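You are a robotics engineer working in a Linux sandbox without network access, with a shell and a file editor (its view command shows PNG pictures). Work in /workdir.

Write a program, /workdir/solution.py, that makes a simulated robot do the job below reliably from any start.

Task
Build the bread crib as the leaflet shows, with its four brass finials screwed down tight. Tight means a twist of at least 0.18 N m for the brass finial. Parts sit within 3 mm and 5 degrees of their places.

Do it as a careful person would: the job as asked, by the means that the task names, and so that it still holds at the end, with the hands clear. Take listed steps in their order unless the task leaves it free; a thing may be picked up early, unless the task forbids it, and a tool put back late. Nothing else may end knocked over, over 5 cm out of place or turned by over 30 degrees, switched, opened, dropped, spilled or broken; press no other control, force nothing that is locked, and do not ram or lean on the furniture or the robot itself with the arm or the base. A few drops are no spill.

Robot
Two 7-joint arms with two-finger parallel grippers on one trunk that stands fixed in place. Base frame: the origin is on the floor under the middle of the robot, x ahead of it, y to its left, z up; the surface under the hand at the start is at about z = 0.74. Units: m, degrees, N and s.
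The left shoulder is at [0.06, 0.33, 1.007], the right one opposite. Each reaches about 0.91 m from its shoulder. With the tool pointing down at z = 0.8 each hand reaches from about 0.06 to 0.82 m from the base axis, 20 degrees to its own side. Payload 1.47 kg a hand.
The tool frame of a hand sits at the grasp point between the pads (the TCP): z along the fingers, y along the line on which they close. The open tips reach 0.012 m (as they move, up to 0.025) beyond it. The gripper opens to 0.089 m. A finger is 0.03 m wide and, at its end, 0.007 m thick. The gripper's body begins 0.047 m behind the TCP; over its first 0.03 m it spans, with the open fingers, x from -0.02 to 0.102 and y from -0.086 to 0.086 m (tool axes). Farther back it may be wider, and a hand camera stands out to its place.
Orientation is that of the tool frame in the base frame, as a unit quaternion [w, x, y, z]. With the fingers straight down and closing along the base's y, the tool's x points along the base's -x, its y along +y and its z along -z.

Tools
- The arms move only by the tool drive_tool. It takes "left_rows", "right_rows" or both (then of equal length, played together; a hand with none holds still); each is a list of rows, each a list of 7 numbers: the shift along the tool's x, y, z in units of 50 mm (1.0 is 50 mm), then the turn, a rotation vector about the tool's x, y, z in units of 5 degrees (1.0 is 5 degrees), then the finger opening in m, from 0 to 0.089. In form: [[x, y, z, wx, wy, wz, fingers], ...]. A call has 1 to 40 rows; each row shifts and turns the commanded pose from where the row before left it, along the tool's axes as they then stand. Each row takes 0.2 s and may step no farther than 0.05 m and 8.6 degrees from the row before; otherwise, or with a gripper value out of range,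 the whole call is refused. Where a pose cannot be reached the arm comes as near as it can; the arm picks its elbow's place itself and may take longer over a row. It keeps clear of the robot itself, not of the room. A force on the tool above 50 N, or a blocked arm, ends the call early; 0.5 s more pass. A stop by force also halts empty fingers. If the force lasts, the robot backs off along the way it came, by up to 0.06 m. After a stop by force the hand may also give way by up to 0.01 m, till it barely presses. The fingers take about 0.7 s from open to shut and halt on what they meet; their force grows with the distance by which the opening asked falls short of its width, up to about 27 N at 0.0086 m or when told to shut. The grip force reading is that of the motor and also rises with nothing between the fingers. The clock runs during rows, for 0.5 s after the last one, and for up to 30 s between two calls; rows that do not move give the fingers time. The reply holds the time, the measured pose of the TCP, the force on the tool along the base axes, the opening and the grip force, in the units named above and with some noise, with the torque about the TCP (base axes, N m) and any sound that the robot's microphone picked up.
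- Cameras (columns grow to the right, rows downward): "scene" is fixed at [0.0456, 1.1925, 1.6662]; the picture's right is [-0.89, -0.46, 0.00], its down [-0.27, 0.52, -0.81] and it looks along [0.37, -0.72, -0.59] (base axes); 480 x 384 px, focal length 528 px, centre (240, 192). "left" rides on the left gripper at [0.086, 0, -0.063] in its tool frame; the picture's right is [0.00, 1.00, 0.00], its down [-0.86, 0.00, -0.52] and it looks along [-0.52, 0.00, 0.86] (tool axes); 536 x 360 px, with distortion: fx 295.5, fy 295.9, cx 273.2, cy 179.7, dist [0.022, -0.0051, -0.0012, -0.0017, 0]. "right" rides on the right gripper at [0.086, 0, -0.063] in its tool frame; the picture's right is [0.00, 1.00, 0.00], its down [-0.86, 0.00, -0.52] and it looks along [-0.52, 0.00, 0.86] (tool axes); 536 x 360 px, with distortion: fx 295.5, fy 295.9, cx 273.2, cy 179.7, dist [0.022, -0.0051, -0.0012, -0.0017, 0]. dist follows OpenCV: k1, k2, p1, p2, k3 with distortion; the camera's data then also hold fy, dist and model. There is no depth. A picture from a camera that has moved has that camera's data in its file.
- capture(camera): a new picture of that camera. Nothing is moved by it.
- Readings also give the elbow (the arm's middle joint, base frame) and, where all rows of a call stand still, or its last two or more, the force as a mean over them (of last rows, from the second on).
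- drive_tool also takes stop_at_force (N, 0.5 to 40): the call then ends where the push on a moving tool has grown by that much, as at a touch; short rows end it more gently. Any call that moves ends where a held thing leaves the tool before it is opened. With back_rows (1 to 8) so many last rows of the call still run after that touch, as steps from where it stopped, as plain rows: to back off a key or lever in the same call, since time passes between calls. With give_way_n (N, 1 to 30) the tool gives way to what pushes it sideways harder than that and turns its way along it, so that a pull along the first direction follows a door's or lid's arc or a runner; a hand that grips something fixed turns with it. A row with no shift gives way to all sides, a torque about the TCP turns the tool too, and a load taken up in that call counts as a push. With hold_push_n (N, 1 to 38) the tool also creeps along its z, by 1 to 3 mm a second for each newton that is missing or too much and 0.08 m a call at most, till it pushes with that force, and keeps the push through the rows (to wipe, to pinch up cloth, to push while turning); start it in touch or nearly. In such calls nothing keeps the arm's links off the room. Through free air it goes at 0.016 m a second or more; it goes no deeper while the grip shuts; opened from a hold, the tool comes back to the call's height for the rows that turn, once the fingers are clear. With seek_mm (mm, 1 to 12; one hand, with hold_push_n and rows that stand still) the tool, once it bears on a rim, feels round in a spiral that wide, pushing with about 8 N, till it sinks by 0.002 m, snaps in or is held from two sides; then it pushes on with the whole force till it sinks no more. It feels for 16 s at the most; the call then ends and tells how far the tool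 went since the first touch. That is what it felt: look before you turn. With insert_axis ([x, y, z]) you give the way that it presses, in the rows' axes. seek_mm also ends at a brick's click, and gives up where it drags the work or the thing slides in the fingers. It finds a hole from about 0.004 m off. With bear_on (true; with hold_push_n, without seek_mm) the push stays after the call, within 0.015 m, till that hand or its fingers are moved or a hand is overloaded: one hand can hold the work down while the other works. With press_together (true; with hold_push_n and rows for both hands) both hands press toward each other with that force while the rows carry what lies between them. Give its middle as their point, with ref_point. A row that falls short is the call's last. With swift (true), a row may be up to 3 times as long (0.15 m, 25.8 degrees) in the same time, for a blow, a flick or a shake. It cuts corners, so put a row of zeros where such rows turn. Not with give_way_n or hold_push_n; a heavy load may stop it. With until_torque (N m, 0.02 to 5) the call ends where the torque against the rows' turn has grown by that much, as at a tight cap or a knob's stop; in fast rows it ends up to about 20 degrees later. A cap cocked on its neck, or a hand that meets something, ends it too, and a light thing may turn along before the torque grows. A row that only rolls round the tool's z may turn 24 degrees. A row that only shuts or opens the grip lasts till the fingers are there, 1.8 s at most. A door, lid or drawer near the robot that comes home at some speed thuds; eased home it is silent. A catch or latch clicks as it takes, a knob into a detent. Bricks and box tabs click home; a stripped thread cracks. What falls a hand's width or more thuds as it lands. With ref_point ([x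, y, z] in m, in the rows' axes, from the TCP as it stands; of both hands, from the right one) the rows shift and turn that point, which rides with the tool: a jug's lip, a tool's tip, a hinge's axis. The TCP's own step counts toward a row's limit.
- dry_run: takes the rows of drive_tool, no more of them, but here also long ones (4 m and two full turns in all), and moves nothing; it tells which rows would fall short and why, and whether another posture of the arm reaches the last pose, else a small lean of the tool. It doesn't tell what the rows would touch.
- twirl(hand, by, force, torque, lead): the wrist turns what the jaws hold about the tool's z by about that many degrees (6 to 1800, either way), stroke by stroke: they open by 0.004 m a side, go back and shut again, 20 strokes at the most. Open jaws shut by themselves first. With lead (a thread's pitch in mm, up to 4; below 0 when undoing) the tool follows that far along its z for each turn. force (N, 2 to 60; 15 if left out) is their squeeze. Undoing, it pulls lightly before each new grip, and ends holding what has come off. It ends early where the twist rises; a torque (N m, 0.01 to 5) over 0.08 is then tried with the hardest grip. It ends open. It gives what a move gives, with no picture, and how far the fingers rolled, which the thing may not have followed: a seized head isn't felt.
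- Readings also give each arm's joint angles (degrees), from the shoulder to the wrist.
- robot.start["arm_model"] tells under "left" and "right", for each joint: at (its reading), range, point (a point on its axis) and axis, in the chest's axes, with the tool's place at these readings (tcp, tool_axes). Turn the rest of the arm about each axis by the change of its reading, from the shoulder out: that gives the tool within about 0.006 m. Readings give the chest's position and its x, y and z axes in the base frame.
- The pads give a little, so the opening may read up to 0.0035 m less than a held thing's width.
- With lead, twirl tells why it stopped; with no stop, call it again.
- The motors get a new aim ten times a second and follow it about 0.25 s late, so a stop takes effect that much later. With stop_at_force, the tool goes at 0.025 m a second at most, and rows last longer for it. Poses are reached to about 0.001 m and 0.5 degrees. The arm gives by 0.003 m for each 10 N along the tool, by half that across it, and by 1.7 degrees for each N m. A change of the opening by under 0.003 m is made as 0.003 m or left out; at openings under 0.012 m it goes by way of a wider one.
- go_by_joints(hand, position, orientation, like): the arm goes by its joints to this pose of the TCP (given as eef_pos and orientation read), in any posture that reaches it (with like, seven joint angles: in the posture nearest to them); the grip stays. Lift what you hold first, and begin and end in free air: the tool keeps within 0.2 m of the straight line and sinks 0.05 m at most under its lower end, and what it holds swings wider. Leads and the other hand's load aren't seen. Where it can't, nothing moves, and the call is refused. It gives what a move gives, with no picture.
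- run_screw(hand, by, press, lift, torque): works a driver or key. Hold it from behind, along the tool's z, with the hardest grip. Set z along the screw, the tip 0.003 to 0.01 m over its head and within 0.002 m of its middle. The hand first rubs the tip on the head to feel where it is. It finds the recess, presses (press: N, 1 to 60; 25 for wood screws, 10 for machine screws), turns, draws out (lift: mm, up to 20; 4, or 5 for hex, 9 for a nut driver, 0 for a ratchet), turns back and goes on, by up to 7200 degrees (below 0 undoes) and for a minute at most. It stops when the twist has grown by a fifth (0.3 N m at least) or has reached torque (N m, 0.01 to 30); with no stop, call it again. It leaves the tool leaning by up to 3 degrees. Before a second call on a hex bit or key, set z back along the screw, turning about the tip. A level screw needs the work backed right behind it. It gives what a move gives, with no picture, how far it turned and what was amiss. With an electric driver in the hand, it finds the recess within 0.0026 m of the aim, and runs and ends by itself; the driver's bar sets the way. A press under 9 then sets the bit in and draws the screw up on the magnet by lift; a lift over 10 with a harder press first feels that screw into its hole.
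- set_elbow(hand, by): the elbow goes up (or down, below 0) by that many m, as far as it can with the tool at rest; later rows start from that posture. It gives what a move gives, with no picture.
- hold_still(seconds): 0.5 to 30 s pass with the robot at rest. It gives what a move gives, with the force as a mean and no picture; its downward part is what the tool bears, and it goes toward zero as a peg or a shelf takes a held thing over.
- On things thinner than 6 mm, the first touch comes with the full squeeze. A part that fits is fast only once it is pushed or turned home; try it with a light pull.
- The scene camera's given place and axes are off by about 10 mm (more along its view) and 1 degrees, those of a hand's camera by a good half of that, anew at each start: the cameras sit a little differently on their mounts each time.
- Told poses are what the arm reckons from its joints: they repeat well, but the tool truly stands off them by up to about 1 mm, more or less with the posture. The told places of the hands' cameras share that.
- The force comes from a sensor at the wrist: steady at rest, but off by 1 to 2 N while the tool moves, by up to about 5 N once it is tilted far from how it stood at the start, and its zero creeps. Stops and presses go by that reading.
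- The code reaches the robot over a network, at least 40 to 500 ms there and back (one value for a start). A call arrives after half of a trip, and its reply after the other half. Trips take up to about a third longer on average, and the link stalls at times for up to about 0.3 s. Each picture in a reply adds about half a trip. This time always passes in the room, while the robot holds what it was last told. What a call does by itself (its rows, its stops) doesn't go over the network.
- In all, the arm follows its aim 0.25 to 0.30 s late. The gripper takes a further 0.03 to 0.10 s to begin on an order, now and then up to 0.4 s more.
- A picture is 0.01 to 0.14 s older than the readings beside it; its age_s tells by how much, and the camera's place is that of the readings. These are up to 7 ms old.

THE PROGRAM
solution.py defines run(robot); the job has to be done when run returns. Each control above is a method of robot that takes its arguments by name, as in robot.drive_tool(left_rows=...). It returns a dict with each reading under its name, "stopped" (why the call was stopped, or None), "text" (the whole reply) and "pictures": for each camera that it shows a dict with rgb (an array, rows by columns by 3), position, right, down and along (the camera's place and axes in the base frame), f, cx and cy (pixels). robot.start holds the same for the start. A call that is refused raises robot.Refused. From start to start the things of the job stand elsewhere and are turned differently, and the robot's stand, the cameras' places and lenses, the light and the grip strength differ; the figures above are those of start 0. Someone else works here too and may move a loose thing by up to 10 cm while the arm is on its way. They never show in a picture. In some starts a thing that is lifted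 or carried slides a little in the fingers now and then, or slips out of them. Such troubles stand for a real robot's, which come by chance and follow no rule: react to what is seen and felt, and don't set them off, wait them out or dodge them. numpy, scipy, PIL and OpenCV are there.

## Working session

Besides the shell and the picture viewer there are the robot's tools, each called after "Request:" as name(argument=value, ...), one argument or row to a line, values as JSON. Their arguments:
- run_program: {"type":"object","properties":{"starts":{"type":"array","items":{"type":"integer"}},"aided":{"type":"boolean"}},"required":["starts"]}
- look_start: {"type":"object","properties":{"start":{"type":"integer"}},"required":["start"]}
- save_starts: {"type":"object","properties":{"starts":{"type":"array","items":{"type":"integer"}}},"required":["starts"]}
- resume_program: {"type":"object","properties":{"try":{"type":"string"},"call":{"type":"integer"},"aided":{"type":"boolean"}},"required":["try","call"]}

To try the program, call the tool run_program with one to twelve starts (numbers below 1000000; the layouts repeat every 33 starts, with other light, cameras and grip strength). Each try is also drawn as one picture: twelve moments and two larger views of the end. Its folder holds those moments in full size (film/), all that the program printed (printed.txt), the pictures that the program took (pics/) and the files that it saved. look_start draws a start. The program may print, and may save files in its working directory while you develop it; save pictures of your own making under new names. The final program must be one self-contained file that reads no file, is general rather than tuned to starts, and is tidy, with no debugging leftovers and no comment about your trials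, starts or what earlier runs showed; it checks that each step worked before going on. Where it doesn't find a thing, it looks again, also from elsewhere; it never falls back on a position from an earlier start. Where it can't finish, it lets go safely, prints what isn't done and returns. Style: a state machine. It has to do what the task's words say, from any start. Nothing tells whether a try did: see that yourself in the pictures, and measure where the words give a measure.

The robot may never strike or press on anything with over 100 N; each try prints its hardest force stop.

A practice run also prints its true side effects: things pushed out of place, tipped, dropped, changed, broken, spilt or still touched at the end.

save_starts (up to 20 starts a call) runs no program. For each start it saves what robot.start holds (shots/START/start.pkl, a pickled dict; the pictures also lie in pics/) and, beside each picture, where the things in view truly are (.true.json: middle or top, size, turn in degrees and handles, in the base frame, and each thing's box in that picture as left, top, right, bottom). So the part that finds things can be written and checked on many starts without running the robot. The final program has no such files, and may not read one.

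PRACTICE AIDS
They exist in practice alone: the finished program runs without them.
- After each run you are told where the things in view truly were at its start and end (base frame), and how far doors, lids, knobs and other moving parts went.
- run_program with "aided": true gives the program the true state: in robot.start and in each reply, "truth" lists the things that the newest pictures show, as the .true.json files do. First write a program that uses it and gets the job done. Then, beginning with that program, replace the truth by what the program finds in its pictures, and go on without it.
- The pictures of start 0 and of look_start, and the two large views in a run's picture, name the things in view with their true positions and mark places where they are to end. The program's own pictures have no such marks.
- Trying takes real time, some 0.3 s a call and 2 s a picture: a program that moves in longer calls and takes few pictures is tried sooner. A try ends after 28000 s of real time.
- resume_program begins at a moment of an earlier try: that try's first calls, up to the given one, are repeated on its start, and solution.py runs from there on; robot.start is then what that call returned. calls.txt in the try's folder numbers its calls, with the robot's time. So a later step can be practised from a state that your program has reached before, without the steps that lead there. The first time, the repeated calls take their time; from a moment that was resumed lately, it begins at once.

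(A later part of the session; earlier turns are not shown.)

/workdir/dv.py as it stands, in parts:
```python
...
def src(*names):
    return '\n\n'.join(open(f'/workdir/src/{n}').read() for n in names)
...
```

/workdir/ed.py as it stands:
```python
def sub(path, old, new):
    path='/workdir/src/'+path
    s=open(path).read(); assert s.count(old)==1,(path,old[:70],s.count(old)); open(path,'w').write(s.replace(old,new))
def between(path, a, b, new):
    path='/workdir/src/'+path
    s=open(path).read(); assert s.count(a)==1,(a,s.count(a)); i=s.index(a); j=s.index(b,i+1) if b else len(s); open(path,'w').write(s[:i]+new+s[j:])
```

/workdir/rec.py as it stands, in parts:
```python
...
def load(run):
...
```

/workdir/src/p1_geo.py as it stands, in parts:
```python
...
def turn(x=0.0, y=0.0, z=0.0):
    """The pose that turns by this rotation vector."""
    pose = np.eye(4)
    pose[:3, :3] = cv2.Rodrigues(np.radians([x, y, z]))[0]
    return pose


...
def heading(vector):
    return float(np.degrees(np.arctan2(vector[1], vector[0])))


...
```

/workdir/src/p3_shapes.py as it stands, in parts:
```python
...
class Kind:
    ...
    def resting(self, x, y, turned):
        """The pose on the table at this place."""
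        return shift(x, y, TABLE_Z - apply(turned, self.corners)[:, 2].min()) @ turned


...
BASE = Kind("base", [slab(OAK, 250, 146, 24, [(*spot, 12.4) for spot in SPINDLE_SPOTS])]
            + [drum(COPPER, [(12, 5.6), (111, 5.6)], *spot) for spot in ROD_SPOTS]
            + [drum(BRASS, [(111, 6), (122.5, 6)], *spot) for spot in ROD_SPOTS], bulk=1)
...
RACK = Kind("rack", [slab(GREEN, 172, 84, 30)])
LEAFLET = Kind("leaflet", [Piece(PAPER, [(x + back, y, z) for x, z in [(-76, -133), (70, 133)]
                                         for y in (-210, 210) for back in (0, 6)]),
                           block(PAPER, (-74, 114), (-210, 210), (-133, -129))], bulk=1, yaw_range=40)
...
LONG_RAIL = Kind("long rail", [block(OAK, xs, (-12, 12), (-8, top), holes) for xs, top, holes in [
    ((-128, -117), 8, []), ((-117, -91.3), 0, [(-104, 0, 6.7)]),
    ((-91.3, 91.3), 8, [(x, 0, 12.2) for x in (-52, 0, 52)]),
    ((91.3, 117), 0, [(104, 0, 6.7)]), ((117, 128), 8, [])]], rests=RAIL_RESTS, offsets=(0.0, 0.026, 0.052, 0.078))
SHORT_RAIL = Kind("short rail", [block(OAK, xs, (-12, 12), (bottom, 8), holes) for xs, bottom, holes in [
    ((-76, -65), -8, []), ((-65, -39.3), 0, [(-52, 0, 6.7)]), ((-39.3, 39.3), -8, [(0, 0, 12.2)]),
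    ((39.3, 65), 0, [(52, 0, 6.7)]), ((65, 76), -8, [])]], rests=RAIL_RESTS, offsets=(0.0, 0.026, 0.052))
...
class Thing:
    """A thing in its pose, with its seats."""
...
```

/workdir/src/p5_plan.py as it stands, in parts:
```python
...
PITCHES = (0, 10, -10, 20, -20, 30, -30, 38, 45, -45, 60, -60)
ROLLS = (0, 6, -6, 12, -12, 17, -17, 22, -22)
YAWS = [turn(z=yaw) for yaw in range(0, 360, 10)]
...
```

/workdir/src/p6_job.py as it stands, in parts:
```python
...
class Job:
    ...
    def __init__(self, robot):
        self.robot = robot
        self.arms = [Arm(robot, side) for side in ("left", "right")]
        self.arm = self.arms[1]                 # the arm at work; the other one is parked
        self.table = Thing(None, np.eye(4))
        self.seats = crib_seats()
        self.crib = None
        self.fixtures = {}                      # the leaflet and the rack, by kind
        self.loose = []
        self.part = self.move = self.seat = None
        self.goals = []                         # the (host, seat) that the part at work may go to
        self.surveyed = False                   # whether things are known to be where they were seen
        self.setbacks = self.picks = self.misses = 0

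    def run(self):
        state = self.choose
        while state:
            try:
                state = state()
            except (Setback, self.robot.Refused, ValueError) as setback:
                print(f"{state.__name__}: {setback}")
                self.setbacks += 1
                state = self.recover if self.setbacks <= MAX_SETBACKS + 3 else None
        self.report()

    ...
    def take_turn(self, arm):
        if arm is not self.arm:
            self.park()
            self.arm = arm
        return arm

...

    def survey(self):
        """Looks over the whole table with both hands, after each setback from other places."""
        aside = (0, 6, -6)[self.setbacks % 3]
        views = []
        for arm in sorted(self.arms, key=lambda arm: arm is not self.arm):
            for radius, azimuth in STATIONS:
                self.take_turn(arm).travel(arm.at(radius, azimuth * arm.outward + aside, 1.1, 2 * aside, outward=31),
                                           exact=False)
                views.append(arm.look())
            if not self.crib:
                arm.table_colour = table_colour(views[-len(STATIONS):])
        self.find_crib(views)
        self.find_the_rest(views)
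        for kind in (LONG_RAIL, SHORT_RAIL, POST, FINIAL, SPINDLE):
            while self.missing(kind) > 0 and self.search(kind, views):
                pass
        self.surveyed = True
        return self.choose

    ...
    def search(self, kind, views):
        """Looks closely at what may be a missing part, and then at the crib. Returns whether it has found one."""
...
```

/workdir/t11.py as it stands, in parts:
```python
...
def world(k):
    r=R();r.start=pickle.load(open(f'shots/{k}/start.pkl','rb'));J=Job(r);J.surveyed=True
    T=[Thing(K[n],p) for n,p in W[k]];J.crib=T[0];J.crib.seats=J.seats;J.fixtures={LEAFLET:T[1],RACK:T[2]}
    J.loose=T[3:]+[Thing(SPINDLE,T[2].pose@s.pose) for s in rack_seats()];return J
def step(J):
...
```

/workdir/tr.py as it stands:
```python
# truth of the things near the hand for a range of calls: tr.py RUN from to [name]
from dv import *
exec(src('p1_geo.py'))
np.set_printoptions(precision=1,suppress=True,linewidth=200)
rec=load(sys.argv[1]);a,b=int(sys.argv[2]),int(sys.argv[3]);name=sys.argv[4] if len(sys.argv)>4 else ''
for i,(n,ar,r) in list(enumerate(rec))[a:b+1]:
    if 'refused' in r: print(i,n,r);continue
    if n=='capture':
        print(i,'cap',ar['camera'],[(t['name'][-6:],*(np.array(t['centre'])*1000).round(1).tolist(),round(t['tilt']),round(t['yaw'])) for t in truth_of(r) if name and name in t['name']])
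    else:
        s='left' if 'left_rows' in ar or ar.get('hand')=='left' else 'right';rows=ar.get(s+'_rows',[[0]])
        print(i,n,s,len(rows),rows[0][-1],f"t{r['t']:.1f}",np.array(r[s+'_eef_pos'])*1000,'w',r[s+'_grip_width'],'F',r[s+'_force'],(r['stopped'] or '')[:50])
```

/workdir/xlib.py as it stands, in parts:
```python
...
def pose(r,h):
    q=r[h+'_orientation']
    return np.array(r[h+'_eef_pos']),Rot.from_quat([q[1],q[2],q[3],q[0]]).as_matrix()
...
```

View /workdir/runs/029_start47/film.png

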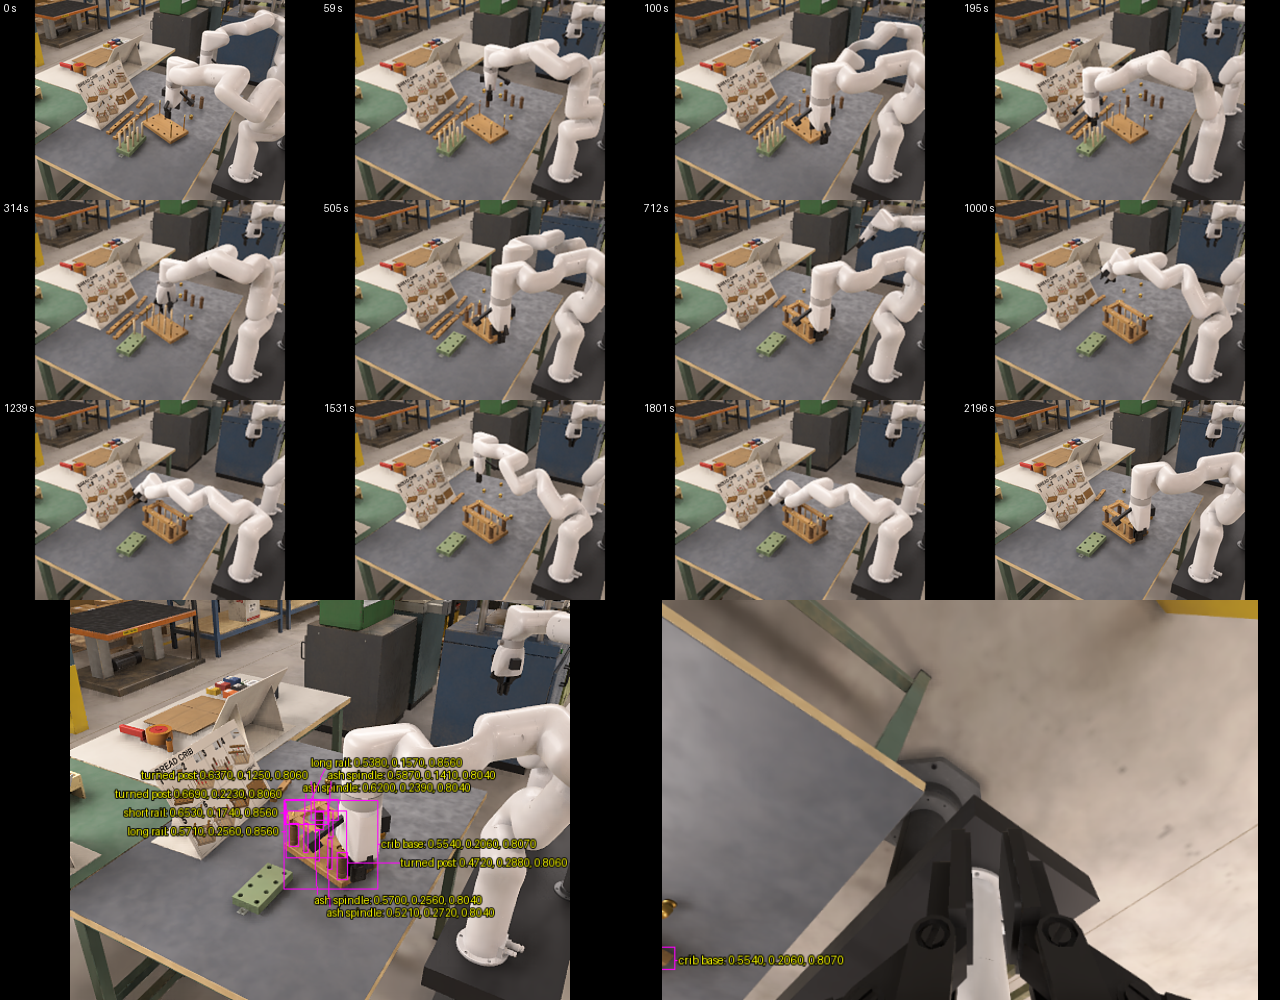

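```bash
cd /workdir && cat dv.py rp.py; cat > roll.py <<'E'
# rail picks: roll, pitch, width after closing
from dv import *
import glob,re
exec(src('p1_geo.py'))
for d in sorted(glob.glob('runs/02[4-9]_*')+glob.glob('runs/03*')):
    run=d[5:]
    try: L=open(d+'/log.txt').read().split('\n');rec=load(run)
    except Exception as e: continue
    for i,l in enumerate(L):
        m=re.match(r'\[(\d+) \d+\] +-> (\w+) (\w+ rail) cost (\S+) open (\S+).* None',l)
        if not m: continue
        n,s=int(m[1]),m[2]
        for k in range(n+1,min(n+9,len(rec))):
            nm,a,r=rec[k]
            if nm=='drive_tool' and s+'_rows' in a and len(a[s+'_rows'])==1 and a[s+'_rows'][0][6]==0:
                p=rec[k-1][2];w,x,y,z=p[s+'_orientation'];Rm=Rotation.from_quat([x,y,z,w]).as_matrix()
                roll=np.degrees(np.arcsin(Rm[2,1]));pitch=np.degrees(np.arctan2(Rm[2,0],-Rm[2,2]))
                wd=r[s+'_grip_width']*1000
                if abs(roll)>3 or abs(wd-24)>1: print(run,k,s,m[3],m[4],m[5],f'roll {roll:.0f} pitch {pitch:.0f} z {p[s+"_eef_pos"][2]*1000:.1f} w {wd:.1f}',np.round(np.array(p[s+'_eef_pos'][:2])*1000),r[s+'_force'],(p['stopped'] or '')[:20])
                break
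E
python roll.py
```

```text
# development helpers: views from records
import sys,os
sys.path.insert(0,'/workdir')
from rec import load,unpack,things as truth_of,shots
from mont import mont
def src(*names):
    return '\n\n'.join(open(f'/workdir/src/{n}').read() for n in names)
class R: pass
def setup(G,run):
    "arms, views, truth things of a recorded run"
    np=G['np'];rec=load(run);r=R();r.start=rec[0][2]
    arms={s:G['Arm'](r,s) for s in('left','right')};views=[];T={}
    for n,a,rep in rec:
        for t in truth_of(rep): T.setdefault((t['name'],tuple(round(c,2) for c in t['centre'])),t)
        if n=='capture': views.append(G['View'](arms[a['camera']],unpack(rep['pictures'][a['camera']])))
        elif 'refused' not in rep:
            for arm in arms.values(): arm.reply=rep
    return arms,views,list(T.values())
def truth_things(G,T):
    K={'crib base':'BASE','ash spindle':'SPINDLE','turned post':'POST','long rail':'LONG_RAIL','short rail':'SHORT_RAIL','brass finial':'FINIAL'}
    out=[]
    for t in T:
        if t['name'] not in K: continue
        c=list(t['centre'])
        if t['name']=='crib base': c[2]=0.752
        th=G['Thing'](G[K[t['name']]],G['shift'](*c)@G['turn'](z=t['yaw']))
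        if not any(G['norm'](o.pose[:3,3]-th.pose[:3,3])<0.005 for o in out): out.append(th)
    return out
def draw(G,view,things,others=None,s=1.5,reach=3):
    import cv2,numpy as np
    im=cv2.resize(np.clip(view.rgb[:,:,::-1],0,255).astype(np.uint8),None,fx=s,fy=s,interpolation=cv2.INTER_CUBIC)
    for t in things:
        oth=[o for o in (others or things) if o is not t]
        px=view.outline(t,oth)[2];g=view.edges(t,oth,reach)[2]
        for p,x in zip(px,g):
            cv2.circle(im,tuple(int(v*16) for v in (p+0.5)*s-0.5),16,(0,255,0) if abs(x)<1.3 else (0,0,255),-1,cv2.LINE_AA,4)
    return im
# job with the calibration of a recorded run, and views of any of its pictures
from dv import *
exec(src('p1_geo.py','p2_arm.py','p3_shapes.py','p4_view.py','p5_plan.py','p6_job.py'))
np.set_printoptions(precision=1,suppress=True,linewidth=200)
def job_of(run):
    rec=load(run);r=R();r.start=rec[0][2];job=Job(r);arms={a.side:a for a in job.arms}
    def view(i):
        j=max(k for k in range(i) if rec[k][0]!='capture' and 'refused' not in rec[k][2])
        s=rec[i][1]['camera'];arms[s].reply=rec[j][2];return View(arms[s],unpack(rec[i][2]['pictures'][s]))
    caps=[i for i,c in enumerate(rec) if c[0]=='capture'];vs=[view(i) for i in caps[:22]]
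    for k in (0,6): vs[k].arm.table_colour=table_colour(vs[k:k+6])
    rounds=[vs[12:17],vs[17:22]];job.look_round=lambda *a:rounds.pop(0)
    job.find_crib(vs[:12]);job.find_the_rest(vs[:12])
    return job,rec,view,caps
027_start1 335 left long rail 6.0 0.033 roll -17 pitch 0 z 771.8 w 25.7 [841. 306.] [1.1, 0.3, 2.8] 
027_start1 418 right short rail 1.7 0.044 roll -6 pitch 0 z 766.8 w 24.1 [ 772. -254.] [1.2, 0.1, 0.8] 
027_start4 635 right short rail 1.8 0.044 roll 6 pitch 0 z 766.8 w 23.9 [744. -94.] [0.0, -0.3, 2.1] 
027_start6 366 left long rail 6.1 0.033 roll 17 pitch 10 z 776.0 w 24.9 [598. 163.] [0.7, 0.1, 3.4] 
027_start6 413 left long rail 9.8 0.025 roll 17 pitch -0 z 771.8 w 16.1 [712. 140.] [1.4, 0.5, -0.5] 
027_start6 427 right long rail 3.6 0.036 roll 0 pitch 30 z 770.5 w 16.1 [315. 220.] [-0.2, -0.5, 0.9] 
027_start6 456 right short rail 2.9 0.044 roll 12 pitch -0 z 769.8 w 24.9 [ 774. -140.] [-0.1, 0.4, 3.1] 
027_start6 532 right short rail 6.7 0.044 roll 1 pitch 59 z 935.5 w 0.0 [319. 162.] [-0.2, 0.4, 0.5] 
027_start6 1241 right short rail 40.7 0.044 roll 0 pitch 60 z 918.6 w 0.0 [315. 166.] [-1.3, 1.5, -0.5] 
027_start6 1457 right short rail 50.7 0.044 roll 1 pitch 60 z 935.6 w 0.0 [318. 162.] [-0.8, 1.4, -0.6] 
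027_start6 1709 right short rail 62.7 0.044 roll 0 pitch 60 z 935.2 w 0.0 [317. 163.] [-1.3, 1.4, -1.2] 
027_start7 542 left long rail 1.9 0.044 roll -6 pitch 0 z 766.7 w 24.0 [792. 284.] [-1.0, 1.4, 0.2] 
027_start7 562 left long rail 9.8 0.025 roll -14 pitch 30 z 773.6 w 16.0 [659. 327.] [-0.4, 0.9, 0.0] 
027_start7 613 right long rail 3.6 0.036 roll -0 pitch 30 z 769.2 w 16.0 [240. 104.] [-0.4, 0.2, 1.0] 
027_start7 663 left short rail 6.8 0.033 roll -22 pitch 0 z 773.8 w 0.0 [780. -13.] [-0.4, 1.3, 3.9] 
027_start7 708 left short rail 7.2 0.033 roll 22 pitch -10 z 774.3 w 24.8 [788. -12.] [-0.9, 1.1, 2.4] 
028_start33 235 left long rail 1.8 0.044 roll -6 pitch 0 z 766.7 w 23.9 [752. 538.] [-0.8, -0.3, 1.6] 
028_start33 273 left short rail 3.0 0.044 roll -12 pitch 0 z 769.3 w 24.8 [778. 153.] [-0.5, -0.7, 2.6] 
028_start34 287 left long rail 3.1 0.044 roll -22 pitch 2 z 866.6 w 27.6 [546. -31.] [-0.3, -0.1, 0.4] 
028_start34 372 right long rail 4.1 0.044 roll -19 pitch 4 z 864.2 w 24.3 [549. -31.] [-2.9, -0.4, 2.6] 
028_start34 390 left long rail 6.0 0.033 roll -17 pitch -0 z 771.3 w 24.9 [840. 306.] [0.5, 0.2, 3.2] 
028_start34 424 right short rail 1.7 0.044 roll -6 pitch 0 z 767.1 w 24.3 [ 774. -254.] [-0.2, 0.5, 0.0] 
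028_start35 270 right short rail 2.9 0.044 roll 12 pitch -0 z 769.7 w 24.1 [768. -92.] [-0.8, 0.9, 2.8] 
028_start37 268 right short rail 1.8 0.044 roll 6 pitch 0 z 766.7 w 23.9 [745. -93.] [0.4, -0.5, 2.4] 
028_start39 236 left long rail 6.0 0.033 roll 17 pitch 10 z 775.4 w 24.8 [599. 163.] [-1.0, -0.8, 4.0] 
028_start39 254 right short rail 2.9 0.044 roll 12 pitch 0 z 768.5 w 23.9 [ 774. -140.] [-0.7, -0.5, 3.4] 
028_start39 270 right short rail 7.0 0.044 roll -12 pitch 20 z 773.6 w 24.4 [ 712. -148.] [0.4, 0.3, 2.9] 
028_start40 234 left long rail 1.8 0.044 roll -6 pitch 0 z 766.7 w 23.9 [769. 209.] [0.5, -0.4, 1.1] 
028_start40 270 left short rail 6.9 0.033 roll -22 pitch -0 z 771.3 w 25.1 [781. -13.] [0.9, -1.3, 2.4] 
028_start41 268 left short rail 3.0 0.044 roll -12 pitch -0 z 769.7 w 24.8 [760.  83.] [-0.2, 0.2, 3.4] 
028_start42 236 left long rail 6.5 0.033 roll -22 pitch -0 z 771.9 w 25.5 [819. 110.] [0.9, -0.3, 2.7] 
028_start42 256 right short rail 3.9 0.033 roll 6 pitch -0 z 767.3 w 23.9 [ 773. -206.] [0.1, -0.2, 0.3] 
028_start42 272 right short rail 5.9 0.033 roll 17 pitch 0 z 771.1 w 25.3 [ 815. -121.] [-0.1, 0.0, 2.8] 
028_start43 220 left long rail 1.8 0.044 roll 6 pitch 0 z 766.4 w 23.9 [772. 434.] [0.3, 0.4, 0.8] 
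028_start43 236 left long rail 3.4 0.044 roll 12 pitch -0 z 769.8 w 25.1 [619. 259.] [0.0, 0.0, 2.4] 
028_start43 271 right short rail 7.0 0.033 roll 17 pitch 20 z 774.8 w 25.1 [ 848. -124.] [0.0, 0.7, 3.1] 
028_start44 314 left long rail 6.3 0.044 roll -12 pitch 10 z 772.5 w 24.5 [805. 152.] [0.3, -0.9, 3.0] 
028_start44 331 right short rail 0.5 0.044 roll 0 pitch -0 z 766.0 w 0.0 [ 730. -371.] [0.0, 0.3, 1.3] 
028_start44 389 right short rail 3.8 0.044 roll -6 pitch 20 z 769.8 w 24.1 [ 818. -209.] [0.1, 0.3, 2.9] 
029_start45 250 left long rail 2.9 0.044 roll -12 pitch 0 z 769.7 w 24.0 [756.  71.] [-0.4, -0.5, 2.8] 
029_start46 295 right short rail 2.5 0.044 roll 6 pitch 10 z 769.4 w 24.0 [ 771. -150.] [-0.1, 0.6, 0.2] 
029_start47 233 left long rail 3.0 0.044 roll -12 pitch -0 z 769.6 w 24.9 [810. 292.] [-0.3, 0.2, 2.9] 
029_start47 251 left short rail 1.8 0.044 roll -6 pitch 0 z 766.1 w 24.1 [751.  86.] [0.1, -0.2, 0.6] 
029_start47 267 left short rail 8.2 0.033 roll -22 pitch 20 z 774.6 w 0.0 [820.  25.] [-0.4, -0.2, 4.4] 
029_start47 310 left short rail 9.4 0.033 roll 22 pitch -20 z 774.3 w 0.0 [829.  55.] [0.1, -0.5, 4.6] 
029_start47 355 left short rail 7.8 0.033 roll 29 pitch -20 z 776.5 w 0.0 [836.  28.] [-0.6, 0.1, 2.6] 
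029_start47 400 left short rail 7.4 0.033 roll -33 pitch 11 z 775.1 w 0.0 [844.  26.] [0.1, 0.1, 1.7] 
029_start47 487 left short rail 7.2 0.033 roll -34 pitch 10 z 775.5 w 0.0 [850.  52.] [-0.2, 0.2, 1.0] 
029_start48 268 right short rail 3.5 0.044 roll 12 pitch 10 z 770.2 w 24.0 [764. -27.] [1.3, 0.2, 1.8] 
029_start49 226 left long rail 2.0 0.044 roll -6 pitch -0 z 767.2 w 24.1 [771. 136.] [0.3, 0.0, 1.1] 
029_start49 291 right short rail 3.5 0.044 roll -6 pitch -0 z 766.9 w 24.1 [747. -86.] [-0.1, 0.2, 0.0] 
029_start50 218 left long rail 1.8 0.044 roll -6 pitch -0 z 767.3 w 23.9 [762. 189.] [0.3, 0.2, 0.3] 
029_start50 234 left long rail 6.8 0.033 roll -22 pitch -0 z 771.1 w 26.4 [817. 141.] [0.7, 0.4, 2.0] 
029_start50 251 right short rail 0.6 0.044 roll 0 pitch 0 z 765.7 w 0.0 [ 643. -192.] [-0.4, -0.2, -0.1] 
029_start50 309 right short rail 1.8 0.044 roll 6 pitch -0 z 768.0 w 23.9 [ 754. -139.] [-0.3, -0.4, -0.1] 
029_start51 262 left long rail 3.9 0.044 roll -12 pitch 10 z 772.0 w 24.5 [811. 157.] [0.6, -0.6, 2.3] 
029_start52 231 left long rail 2.0 0.044 roll -6 pitch -0 z 766.7 w 24.4 [771. 135.] [-0.2, 0.0, 1.1] 
029_start53 234 left long rail 2.5 0.044 roll -6 pitch 10 z 769.9 w 24.1 [762.  85.] [-0.9, -0.3, 0.3] 
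029_start54 240 left long rail 4.0 0.044 roll -12 pitch 10 z 772.1 w 24.5 [816. 197.] [0.7, 0.1, 2.9] 
029_start54 305 right short rail 8.6 0.033 roll 22 pitch 10 z 774.1 w 24.8 [810. -54.] [0.8, -0.7, 2.8] 
029_start77 362 left long rail 6.2 0.044 roll -12 pitch 10 z 772.1 w 24.5 [803. 153.] [0.9, 0.0, 3.1] 
029_start77 395 right short rail 3.8 0.044 roll -6 pitch 20 z 769.9 w 24.0 [ 819. -208.] [0.2, 1.8, 2.6] 
```

```bash
cd /workdir && python tr.py 029_start45 0 14 | cut -c1-200; grep -n '!!' runs/029_start45/log.txt | cut -c1-400; python tr.py 029_start50 246 252; grep -n '!!' -B6 runs/029_start50/log.txt | cut -c1-200;  grep -n 'did not close' -B6 runs/028_start44/log.txt | cut -c1-200; python tr.py 028_start44 326 332
```

```text
0 start right 1 0 t0.0 [ 402.3 -228.3 1071.9] w 0.089 F [0.0, 0.0, 0.0] 
1 drive_tool right 36 0.089 t7.8 [ 454.6 -473.8 1100.6] w 0.089 F [-0.1, -0.2, 0.0] 
2 cap right []
3 drive_tool right 11 0.089 t10.7 [ 700.7 -489.7 1101.1] w 0.089 F [0.1, -0.3, -0.2] 
4 set_elbow right 1 0 t11.6 [ 700.6 -489.6 1101. ] w 0.089 F [-0.2, -0.2, -0.2] 
5 cap right []
6 drive_tool right 13 0.089 t14.9 [ 772.6 -228.9 1101. ] w 0.089 F [-0.2, 0.1, 0.1] 
7 cap right []
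8 drive_tool right 16 0.089 t18.8 [ 699.9   39.1 1100.5] w 0.089 F [-0.1, -0.2, -0.2] 
9 cap right []
10 drive_tool right 11 0.089 t21.4 [ 517.7  -28.  1103.2] w 0.0829 F [2.8, -4.2, 0.8] stopped in row 10 (right hand): the force on the t
11 drive_tool right 1 0.089 t22.4 [ 516.2  -22.3 1101.4] w 0.0883 F [1.2, -0.8, -0.1] 
12 drive_tool right 17 0.089 t26.4 [ 475.9 -426.5 1099.3] w 0.0883 F [0.0, -0.1, 0.0] 
13 cap right []
14 drive_tool right 10 0.089 t29.1 [ 714.2 -421.9 1100.1] w 0.0883 F [-0.2, -0.4, -0.3] 
2:[10 21] !! survey Setback('stopped in row 10 (right hand): the force on the tool passed its limit at 68 N (the readings are from after the stop) (hand on the other arm); the commanded pose is now the measured one')
246 drive_tool left 20 0.0 t618.4 [447.6  41.6 888.2] w 0.0 F [0.6, 0.0, 0.1] stopped in row 20 (left hand): the force on the to
247 drive_tool left 27 0.0 t625.3 [ 293.2  605.4 1080. ] w 0.0 F [0.4, 0.4, -0.3] 
248 drive_tool right 26 0.044 t631.1 [ 644.  -190.4  935.5] w 0.0456 F [-0.2, -0.4, -0.4] 
249 cap right []
250 drive_tool right 39 0.044 t639.8 [ 642.9 -191.6  765.7] w 0.0456 F [-0.4, -0.4, -0.1] 
251 drive_tool right 1 0.0 t641.0 [ 643.  -191.6  765.8] w 0.0 F [-0.4, -0.2, -0.1] 
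252 drive_tool right 1 0.0 t641.9 [ 643.  -191.6  765.8] w 0.0 F [-0.5, -0.3, -0.2] 
221-[243 610]     fit  base 0.72 [-0.4 -0.3  0.1] [0.  0.  0.1]
222-[243 610] press left w 0.0443
223-[246 618]     lower True h -0.1 e [ 0.6 -0.3  0. ] [-0.2 -0.2 -0.2] F [0.6, 0.0, 0.1] J [22, 3]
224-[246 618]     -> right short rail cost 0.6 open 0.044 [ 642. -190.  767.] [88.3  0.   0. ] None cpu 1
225-[249 631]     fit  short rail 1.00 [ 0.2 -0.7  0. ] [-0.  0. -0.]
226-[250 640]     lower False h -1.6 e [ 0.4 -0.9 -1.6] [ 0.2 -0.1  0.2] F [-0.4, -0.4, -0.1] J [-5, -92]
227:[251 641] !! grasp Setback('the fingers did not close on the short rail')
241-[323 814]     fit  base 0.78 [ 0.2  0.2 -0. ] [ 0.  0. -0.]
242-[323 814] press left w 0.0443
243-[326 825]     lower False h 0.4 e [1.4 0.3 8.4] [-0.2 -0.1  0.2] F [-3.1, 0.7, 9.0] J [8, 3]
244-[326 825]     -> right short rail cost 0.5 open 0.044 [ 730. -372.  767.] [21. -0. -0.] None cpu 0
245-[329 838]     fit  short rail 1.00 [-0.7  0.2 -0. ] [ 0.  -0.  -0.1]
246-[330 846]     lower False h -1.1 e [-0.   0.6 -1.1] [-0.3 -0.   0.1] F [0.1, 0.2, 1.4] J [-11, -26]
247:[331 848] !! grasp Setback('the fingers did not close on the short rail')
326 drive_tool left 20 0.0 t824.7 [725.5   3.9 889.9] w 0.0 F [-3.1, 0.7, 9.0] 
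327 drive_tool left 35 0.0 t832.6 [ 291.5  605.4 1081.2] w 0.0 F [0.5, -0.7, 0.1] 
328 drive_tool right 22 0.044 t837.7 [ 730.5 -370.8  934.2] w 0.0446 F [-0.1, 0.1, 1.1] 
329 cap right []
330 drive_tool right 38 0.044 t846.2 [ 729.7 -371.1  766. ] w 0.0446 F [0.1, 0.2, 1.4] 
331 drive_tool right 1 0.0 t847.6 [ 730.1 -371.6  766.8] w 0.0 F [0.0, 0.3, 1.3] 
332 drive_tool right 1 0.0 t848.4 [ 730.1 -371.6  766.8] w 0.0 F [0.1, 0.2, 1.3] 
```

```bash
cd /workdir && ls shots | tr '\n' ' '; ls shots/14 shots/14/pics 2>/dev/null; cat rec.py lay.py; grep -l worlds *.py; cat shots/14/pics/*scene*.true.json | head -c 1500
```

```text
0 1 10 11 12 13 14 15 16 17 18 19 2 20 21 22 23 24 25 26 27 28 29 3 30 31 32 4 5 6 7 8 9 shots/14:
pics
start.pkl

shots/14/pics:
000_left.json
000_left.png
000_left.true.json
000_right.json
000_right.png
000_right.true.json
000_scene.json
000_scene.png
000_scene.true.json
import pickle,cv2,glob,numpy as np
def load(run):
    f=open(f'/workdir/runs/{run}/record.pkl','rb');out=[]
    while True:
        try: out.append(pickle.load(f))
        except (EOFError,pickle.UnpicklingError): break
    files=[p for p in sorted(glob.glob(f'/workdir/runs/{run}/pics/*.png'),key=lambda p:int(p.split('/')[-1].split('_')[0])) if '/000_' not in p]
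    caps=[(a,r) for n,a,r in out if n=='capture']
    for (a,r),p in zip(caps,files):
        assert a['camera'] in p.split('/')[-1]
        r['pictures'][a['camera']]['file']=p
    return out
def unpack(p): return {**p,'rgb':cv2.imread(p['file'])[:,:,::-1].copy() if p['rgb'] is None else cv2.imdecode(p['rgb'],cv2.IMREAD_COLOR)}
def things(r):
    t=r.get('truth') or []
    return t['things'] if isinstance(t,dict) else t
def shots(run):
    "list of (call index, side, picture, last motion reply, capture reply)"
    out=[];last=None
    for i,(n,a,r) in enumerate(load(run)):
        if n=='capture': out.append((i,a['camera'],unpack(r['pictures'][a['camera']]),last,r))
        elif 'refused' not in r: last=r
    return out
import json,pickle,glob
for i in range(33):
    try: s=pickle.load(open(f'shots/{i}/start.pkl','rb'))
    except: continue
    seen={}
    for c in ['scene','left','right']:
        for t in json.load(open(f'shots/{i}/pics/000_{c}.true.json'))['things']:
            seen[(t['name'],tuple(t['centre']))]=t
    out={}
    for (n,c),t in seen.items(): out.setdefault(n,[]).append(t)
    b=out['crib base'][0]
    sp=out.get('ash spindle',[])
    print(i,'base',b['centre'],b['yaw'],b['size'],'sh',s['arm_model']['left']['point'][0],s['chest position'],'L',s['left_eef_pos'],'R',s['right_eef_pos'])
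    print('    sp',len(sp),sp[0]['centre'],sp[-1]['centre'],sp[0]['yaw'],{n:[(t['centre'][0],t['centre'][1],t['yaw']) if 'rail' in n else tuple(t['centre'][:2]) for t in v] for n,v in out.items() if n not in('crib base','ash spindle')})
t11.py
t9.py
{"time_s": 0.0, "things": [{"name": "crib base", "centre": [0.554, 0.205, 0.807], "size": [0.25, 0.146, 0.135], "yaw": 161.0, "tilt": 0, "foot_top_z": [0.74, 0.875], "box": [190, 179, 318, 315]}, {"name": "ash spindle", "centre": [0.614, 0.499, 0.804], "size": [0.012, 0.012, 0.118], "yaw": -90.0, "tilt": 0, "foot_top_z": [0.745, 0.863], "box": [147, 333, 161, 361]}, {"name": "ash spindle", "centre": [0.614, 0.453, 0.804], "size": [0.012, 0.012, 0.118], "yaw": -90.0, "tilt": 0, "foot_top_z": [0.745, 0.863], "box": [161, 312, 174, 340]}, {"name": "ash spindle", "centre": [0.614, 0.407, 0.804], "size": [0.012, 0.012, 0.118], "yaw": -90.0, "tilt": 0, "foot_top_z": [0.745, 0.863], "box": [174, 291, 185, 320]}, {"name": "ash spindle", "centre": [0.614, 0.361, 0.804], "size": [0.012, 0.012, 0.118], "yaw": -90.0, "tilt": 0, "foot_top_z": [0.745, 0.863], "box": [186, 272, 197, 301]}, {"name": "ash spindle", "centre": [0.666, 0.499, 0.804], "size": [0.012, 0.012, 0.118], "yaw": -90.0, "tilt": 0, "foot_top_z": [0.745, 0.863], "box": [122, 321, 138, 349]}, {"name": "ash spindle", "centre": [0.666, 0.453, 0.804], "size": [0.012, 0.012, 0.118], "yaw": -90.0, "tilt": 0, "foot_top_z": [0.745, 0.863], "box": [137, 300, 151, 329]}, {"name": "ash spindle", "centre": [0.666, 0.407, 0.804], "size": [0.012, 0.012, 0.118], "yaw": -90.0, "tilt": 0, "foot_top_z": [0.745, 0.863], "box": [150, 280, 163, 309]}, {"name": "ash spindle", "centre": [0.666, 0.361, 0.804], "size": [0.012, 0.012, 0.118], "yaw"
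```

```bash
cd /workdir && cat > mkw.py <<'E'
# worlds for layouts 12..32 from the saved truth, filled up from the first survey of a logged run
from dv import *
import json,pickle,glob,re
exec(src('p1_geo.py','p2_arm.py','p3_shapes.py'))
W=pickle.load(open('worlds.pkl','rb'));W=dict(enumerate(W)) if isinstance(W,list) else W
for k in range(12):
    print(k,[(n,(p[:2,3]*1000).round().tolist(),round(heading(p[:3,0]))) for n,p in W[k][:3]])
for k in range(33):
    s=pickle.load(open(f'shots/{k}/start.pkl','rb'))
    seen={}
    for c in ['scene','left','right']:
        for t in json.load(open(f'shots/{k}/pics/000_{c}.true.json'))['things']: seen[(t['name'],tuple(t['centre']))]=t
    cnt=Counter(n for n,_ in seen)
    runs=[d for d in glob.glob('runs/0*') if int(d.split('start')[1])%33==k and os.path.exists(d+'/log.txt') and "('leaflet'" in open(d+'/log.txt').read()]
    print(k,s['left_eef_pos'],s['right_eef_pos'],np.round(s['chest position'],3),[cnt[n] for n in ('ash spindle','turned post','long rail','short rail','brass finial')],len(runs))
E
python mkw.py
```

```text
0 [('base', [443.0, 164.0], 1), ('leaflet', [908.0, 134.0], 0), ('rack', [590.0, 431.0], -90)]
1 [('base', [487.0, 8.0], -80), ('leaflet', [957.0, 0.0], 0), ('rack', [640.0, 281.0], -90)]
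2 [('base', [511.0, 149.0], 86), ('leaflet', [898.0, 128.0], 1), ('rack', [591.0, 381.0], -90)]
3 [('base', [517.0, 76.0], 14), ('leaflet', [910.0, 49.0], 0), ('rack', [590.0, 331.0], -90)]
4 [('base', [488.0, 45.0], 13), ('leaflet', [905.0, 68.0], -2), ('rack', [590.0, 281.0], -90)]
5 [('base', [467.0, 88.0], 69), ('leaflet', [910.0, 100.0], 0), ('rack', [590.0, 382.0], -90)]
6 [('base', [595.0, 0.0], -90), ('leaflet', [902.0, -27.0], 2), ('rack', [589.0, 281.0], -90)]
7 [('base', [582.0, 129.0], -91), ('leaflet', [910.0, 101.0], 0), ('rack', [590.0, 382.0], -90)]
8 [('base', [500.0, 222.0], 17), ('leaflet', [907.0, 147.0], -1), ('rack', [589.0, 431.0], -90)]
9 [('base', [546.0, 68.0], -18), ('leaflet', [962.0, 33.0], 0), ('rack', [640.0, 282.0], -90)]
10 [('base', [531.0, 130.0], 2), ('leaflet', [902.0, 246.0], -4), ('rack', [639.0, 432.0], -90)]
11 [('base', [691.0, 10.0], -90), ('leaflet', [954.0, 103.0], -4), ('rack', [690.0, 281.0], -90)]
0 [0.3925, 0.2454, 1.0813] [0.4421, -0.137, 1.0428] [ 0.    -0.     1.007] [8, 4, 2, 1, 0] 3
1 [0.4793, 0.6312, 1.0208] [0.3951, -0.241, 1.0934] [-0.     0.     1.007] [8, 4, 2, 1, 0] 3
2 [0.408, 0.219, 1.0955] [0.4755, -0.1197, 1.0546] [0.    0.    1.007] [8, 4, 2, 1, 0] 3
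3 [0.4359, 0.1545, 1.0196] [0.4223, -0.1908, 1.0527] [ 0.    -0.     1.007] [8, 4, 2, 1, 0] 2
4 [0.4132, 0.2078, 1.0583] [0.3732, -0.1181, 1.0852] [0.    0.    1.007] [8, 4, 2, 1, 0] 2
5 [0.4368, 0.153, 1.0009] [0.4123, -0.2099, 1.0592] [-0.    -0.     1.007] [8, 4, 2, 1, 0] 2
6 [0.4412, 0.1399, 1.0308] [0.5326, -0.2355, 1.0006] [-0.    -0.     1.007] [8, 4, 2, 1, 0] 3
7 [0.4321, 0.2475, 1.0464] [0.4623, -0.1696, 1.0084] [-0.    -0.     1.007] [8, 4, 2, 1, 0] 2
8 [0.3048, 0.6469, 1.0533] [0.4416, -0.1401, 1.046] [-0.     0.     1.007] [8, 4, 2, 1, 0] 2
9 [0.4426, 0.1359, 1.036] [0.4029, -0.2276, 1.0401] [ 0.    -0.     1.007] [8, 4, 2, 1, 0] 2
10 [0.3168, 0.6373, 1.0666] [0.3729, -0.1194, 1.0933] [ 0.    -0.     1.007] [8, 4, 2, 1, 0] 2
11 [0.4535, 0.6644, 1.0343] [0.3643, -0.143, 1.0831] [0.    0.    1.007] [8, 4, 2, 1, 0] 5
12 [0.4531, 0.0938, 1.0335] [0.4333, -0.312, 1.0323] [-0.     0.     1.007] [8, 4, 2, 1, 0] 3
13 [0.4477, 0.6707, 1.0029] [0.4808, -0.2606, 0.9922] [ 0.    -0.     1.007] [8, 4, 2, 1, 0] 3
14 [0.2812, 0.664, 0.9856] [0.4601, -0.0483, 0.9947] [-0.    -0.     1.007] [8, 4, 2, 1, 0] 2
15 [0.387, 0.2538, 1.0945] [0.4362, -0.1544, 1.0612] [ 0.    -0.     1.007] [8, 4, 2, 1, 0] 3
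16 [0.4411, 0.1399, 0.9847] [0.588, -0.2972, 0.9875] [0.    0.    1.007] [8, 4, 2, 1, 0] 3
17 [0.4449, 0.6729, 0.9987] [0.4034, -0.2265, 1.0475] [-0.    -0.     1.007] [8, 4, 2, 1, 0] 3
18 [0.454, 0.0897, 1.0484] [0.3861, -0.2558, 1.0569] [ 0.    -0.     1.007] [8, 4, 2, 1, 0] 2
19 [0.475, 0.6361, 1.0241] [0.3881, -0.2523, 1.095] [ 0.    -0.     1.007] [8, 4, 2, 1, 0] 2
20 [0.5765, 0.2672, 1.0066] [0.5025, -0.2834, 1.0068] [ 0.    -0.     1.007] [8, 4, 2, 1, 0] 2
21 [0.4432, 0.6757, 1.0336] [0.5934, -0.2882, 1.0102] [-0.    -0.     1.007] [8, 4, 2, 1, 0] 1
22 [0.4496, 0.2039, 0.9874] [0.4067, -0.2211, 1.0481] [ 0.    -0.     1.007] [8, 4, 2, 1, 0] 2
23 [0.4134, 0.2074, 1.0947] [0.4996, -0.1081, 0.9968] [-0.     0.     1.007] [8, 4, 2, 1, 0] 1
24 [0.4451, 0.2304, 1.0782] [0.4328, -0.1638, 1.0402] [ 0.    -0.     1.007] [8, 4, 2, 1, 0] 0
25 [0.4534, 0.6646, 1.0551] [0.4297, -0.1736, 1.0643] [-0.    -0.     1.007] [8, 4, 2, 1, 0] 0
26 [0.4465, 0.1226, 1.0508] [0.466, -0.2449, 0.9943] [-0.     0.     1.007] [8, 4, 2, 1, 0] 0
27 [0.4857, 0.2222, 0.9973] [0.5765, -0.2559, 0.9985] [-0.    -0.     1.007] [8, 4, 2, 1, 0] 0
28 [0.4847, 0.6226, 1.004] [0.4071, -0.2199, 1.0933] [-0.    -0.     1.007] [8, 4, 2, 1, 0] 0
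29 [0.3328, 0.6228, 1.0074] [0.4414, -0.1394, 1.0477] [-0.     0.     1.007] [7, 4, 2, 2, 0] 0
30 [0.3667, 0.2825, 1.0942] [0.4435, -0.1328, 1.0451] [ 0.    -0.     1.007] [8, 4, 2, 1, 0] 0
31 [0.4464, 0.2479, 1.0841] [0.4256, -0.1811, 1.0827] [-0.     0.     1.007] [8, 4, 2, 1, 0] 0
32 [0.4866, 0.2208, 1.0026] [0.4174, -0.1995, 1.0235] [0.    0.    1.007] [8, 4, 2, 1, 0] 0
```

```bash
cd /workdir && cp -r src bak/src_ctx7 && cat > e.py <<'E'
from ed import *
sub('p6_job.py','''        self.arm = self.arms[1]                 # the arm at work; the other one is parked''','''        self.arm = self.arms[0]                 # the arm at work; the other one is parked''')
sub('p6_job.py','''        state = self.choose
        while state:''','''        state = self.begin
        while state:''')
sub('p6_job.py','''    def survey(self):
''','''    def begin(self):
        """Parks the left arm, out of the right one's way."""
        self.take_turn(self.arms[1])
        return self.choose

    def survey(self):
''')
sub('p5_plan.py','ROLLS = (0, 6, -6, 12, -12, 17, -17, 22, -22)','ROLLS = (0, 6, -6, 12, -12, 17, -17)')
E
python e.py; cat > t15.py <<'E'
# far rails
import sys;args=sys.argv[1:];sys.argv=['x','plain']
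exec(open('t11.py').read())
cases={14:((554,207,161),(953,202),(640,429),SHORT_RAIL,(835,22,96)),7:((582,129,-91),(910,101),(590,382),SHORT_RAIL,(790,-13,90))}
import re
for run,n in [('029_start54',305),('029_start50',234),('028_start42',236),('028_start40',270),('029_start47',267)]:
    rec=load(run);L=open(f'runs/{run}/log.txt').read()
    first=eval(re.search(r"\[\('base'.*",L)[0]);print(run,first[:3],[t for t in first if 'rail' in t[0]])
    s='left' if 'left_rows' in rec[n][1] else 'right';w,x,y,z=rec[n][2][s+'_orientation'];print('  rail yaw',heading(Rotation.from_quat([x,y,z,w]).as_matrix()[:,1])+90)
E
python t15.py; python t11.py plain 1 6 7 9 10 11
```

```text
029_start54 [('base', 653, 81, 0), ('leaflet', 941, 36, 0), ('rack', 640, 331, 0)] [('long rail', 765, 190, 0), ('long rail', 820, 195, 0), ('short rail', 821, -28, 0), ('short rail', 844, -287, 0)]
  rail yaw 87.99679758189093
029_start50 [('base', 497, 52, 0), ('leaflet', 960, 1, 0), ('rack', 640, 282, 0)] [('long rail', 765, 189, 0), ('long rail', 829, 141, 0), ('short rail', 755, -139, 0), ('short rail', 642, -190, 0)]
  rail yaw -85.63416330919512
028_start42 [('base', 545, 68, 0), ('leaflet', 962, 33, 0), ('rack', 640, 281, 0)] [('long rail', 827, 109, 0), ('long rail', 749, 133, 0), ('short rail', 821, -121, 0), ('short rail', 774, -206, 0)]
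  rail yaw 259.723670575715
028_start40 [('base', 582, 128, 0), ('leaflet', 909, 100, 0), ('rack', 590, 382, 0)] [('long rail', 770, 209, 0), ('long rail', 700, 299, 0), ('short rail', 790, -14, 0), ('short rail', 692, -141, 0)]
  rail yaw 261.4004012350273
029_start47 [('base', 553, 206, 0), ('leaflet', 953, 203, 0), ('rack', 639, 432, 0)] [('long rail', 815, 293, 0), ('long rail', 756, 310, 0), ('short rail', 753, 86, 0), ('short rail', 832, 23, 0)]
  rail yaw -80.1646333364489
1 22 lo:l6.0+0.4/17/0 fi:r2.4+3.9/10/10>T0 fi:l3.5+5.4/30/30>T0 [95s]
6 23 lo:l6.1+1.1/20/10 sh:r7.0+3.6/23/20>T0 fi:r2.0+3.7/10/10>T0 fi:r2.9+4.7/20/20>T0 [156s]
7 22 sh:r4.4+3.6/23/20>T0 fi:r3.5+5.1/30/30>T0 [78s]
Still running in the background as job /tmp/bash_jobs.1000/22799f909211 (pid 2131).
```

```bash
cd /workdir && cat /tmp/bash_jobs.1000/22799f909211/stdout | tail -4; top -bn1 | head -12; grep -h "real" runs/029_*/printed.txt
```

```text
  rail yaw -80.1646333364489
1 22 lo:l6.0+0.4/17/0 fi:r2.4+3.9/10/10>T0 fi:l3.5+5.4/30/30>T0 [95s]
6 23 lo:l6.1+1.1/20/10 sh:r7.0+3.6/23/20>T0 fi:r2.0+3.7/10/10>T0 fi:r2.9+4.7/20/20>T0 [156s]
7 22 sh:r4.4+3.6/23/20>T0 fi:r3.5+5.1/30/30>T0 [78s]
top - 05:49:58 up 17 min,  0 users,  load average: 1.30, 1.08, 0.61
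Tasks: 82 total, 3 running, 79 sleep, 0 d-sleep, 0 stopped, 0 zombie
%Cpu(s): 52.4 us,  4.8 sy,  0.0 ni, 35.7 id,  0.0 wa,  0.0 hi,  0.0 si,  7.1 st 
MiB Mem :   3984.7 total,   3713.2 free,    325.3 used,    139.9 buff/cache     
MiB Swap:      0.0 total,      0.0 free,      0.0 used.   3659.4 avail Mem 

  PID USER      PR  NI    VIRT    RES    SHR S  %CPU  %MEM     TIME+ COMMAND
 2140 agent     20   0  494540 115312  46108 R 108.8   2.8  11:22.80 python3.13
 1700 643       20   0    7680   1108    980 S   4.9   0.0   0:00.88 memfd:sea+
    1 root      10 -10   63460  13164  10124 S   0.0   0.3   0:06.75 process_a+
    2 root      20   0       0      0      0 S   0.0   0.0   0:00.00 kthreadd
    3 root      20   0       0      0      0 S   0.0   0.0   0:00.00 pool_work+
real 2924 cpu 45 sim 1314.0
real 2961 cpu 61 sim 1490.7
real 2240 cpu 198 sim 2196.2
real 2710 cpu 38 sim 1269.8
real 3305 cpu 72 sim 1561.0
real 2669 cpu 57 sim 1368.3
real 3205 cpu 71 sim 1700.2
real 2658 cpu 39 sim 1274.5
real 2779 cpu 40 sim 1229.5
real 3134 cpu 68 sim 1549.3
real 2914 cpu 45 sim 1439.0
real 3496 cpu 131 sim 1929.2
```

```bash
cd /workdir && kill -- -$(cat /tmp/bash_jobs.1000/22799f909211/pid); cat > t15.py <<'E'
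# far rails
import os;os.environ['OMP_NUM_THREADS']=os.environ['OPENBLAS_NUM_THREADS']='1'
import sys;args=sys.argv[1:];sys.argv=['x','plain']
exec(open('t11.py').read())
cases={'14':((554,207,161),(953,202),(640,429),SHORT_RAIL,(832,23,96)),'7':((582,129,-91),(910,101),(590,382),SHORT_RAIL,(790,-14,81)),
'21':((653,81,0),(941,36),(640,331),SHORT_RAIL,(821,-28,88)),'17':((497,52,0),(960,1),(640,282),LONG_RAIL,(829,141,94)),'9':((546,68,-18),(962,33),(640,282),LONG_RAIL,(827,109,80)),
'14b':((554,207,161),(953,202),(640,429),SHORT_RAIL,(855,0,90)),'14c':((554,207,161),(953,202),(640,429),SHORT_RAIL,(880,-150,105))}
for c in args:
    b,l,r,kind,p=cases[c];J=world(0)
    J.crib.pose=BASE.resting(b[0]/1e3,b[1]/1e3,turn(z=b[2]));J.fixtures[LEAFLET].pose[:2,3]=np.array(l)/1e3;J.fixtures[RACK].pose[:2,3]=np.array(r)/1e3
    n=13 if kind is LONG_RAIL else 15
    for s in J.seats[:n]: s.filled=s.fast=True
    J.loose=[Thing(kind,kind.resting(p[0]/1e3,p[1]/1e3,turn(z=p[2])))];print(c,end=' ')
    try:
        for _ in range(5):
            if not J.loose: break
            t0=time.process_time();s=step(J);print(s,[q.pose[:2,3] for q in J.loose],f'hold {J.move and J.move.hold[0,3]*1000} [{time.process_time()-t0:.0f}s]',end=' ',flush=True)
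    except Setback as e: print('STUCK',e)
    print()
E
timeout 500 python t15.py 14 7 21 17 9 14b 14c
```

```text
14 sh:l9.6+3.6/26/20>T0 [array([0.48, 0.  ])] hold 45.50067122230994 [15s] sh:r0.5+0.4/0/0 [] hold 0.0 [1s] 
7 sh:r4.4+1.8/23/20 [] hold -3.363345058557232 [14s] 
21 sh:r8.4+9.0/26/20>T0 [array([ 0.58, -0.1 ])] hold -21.06866308187638 [26s] sh:l3.5+2.8/30/30 [] hold -5.516987699044851 [19s] 
17 lo:l6.0+1.1/20/10 [] hold -1.4182961722121536 [18s] 
9 >shove120/2.4/20[27s] [array([ 0.806, -0.009])] hold None [27s] lo:r5.9+2.6/23/20 [] hold 21.06866308187638 [17s] 
14b >shove120/3.3/41[16s] [array([0.834, 0.118])] hold None [16s] sh:l7.0+1.9/26/20 [] hold -3.363345058557232 [14s] 
14c >shove120/4.7/41[14s] [array([ 0.829, -0.041])] hold None [14s] sh:l9.8+3.6/26/20>T0 [array([0.48, 0.  ])] hold 45.50067122231 [10s] sh:r0.5+0.4/0/0 [] hold 0.0 [1s] 
```

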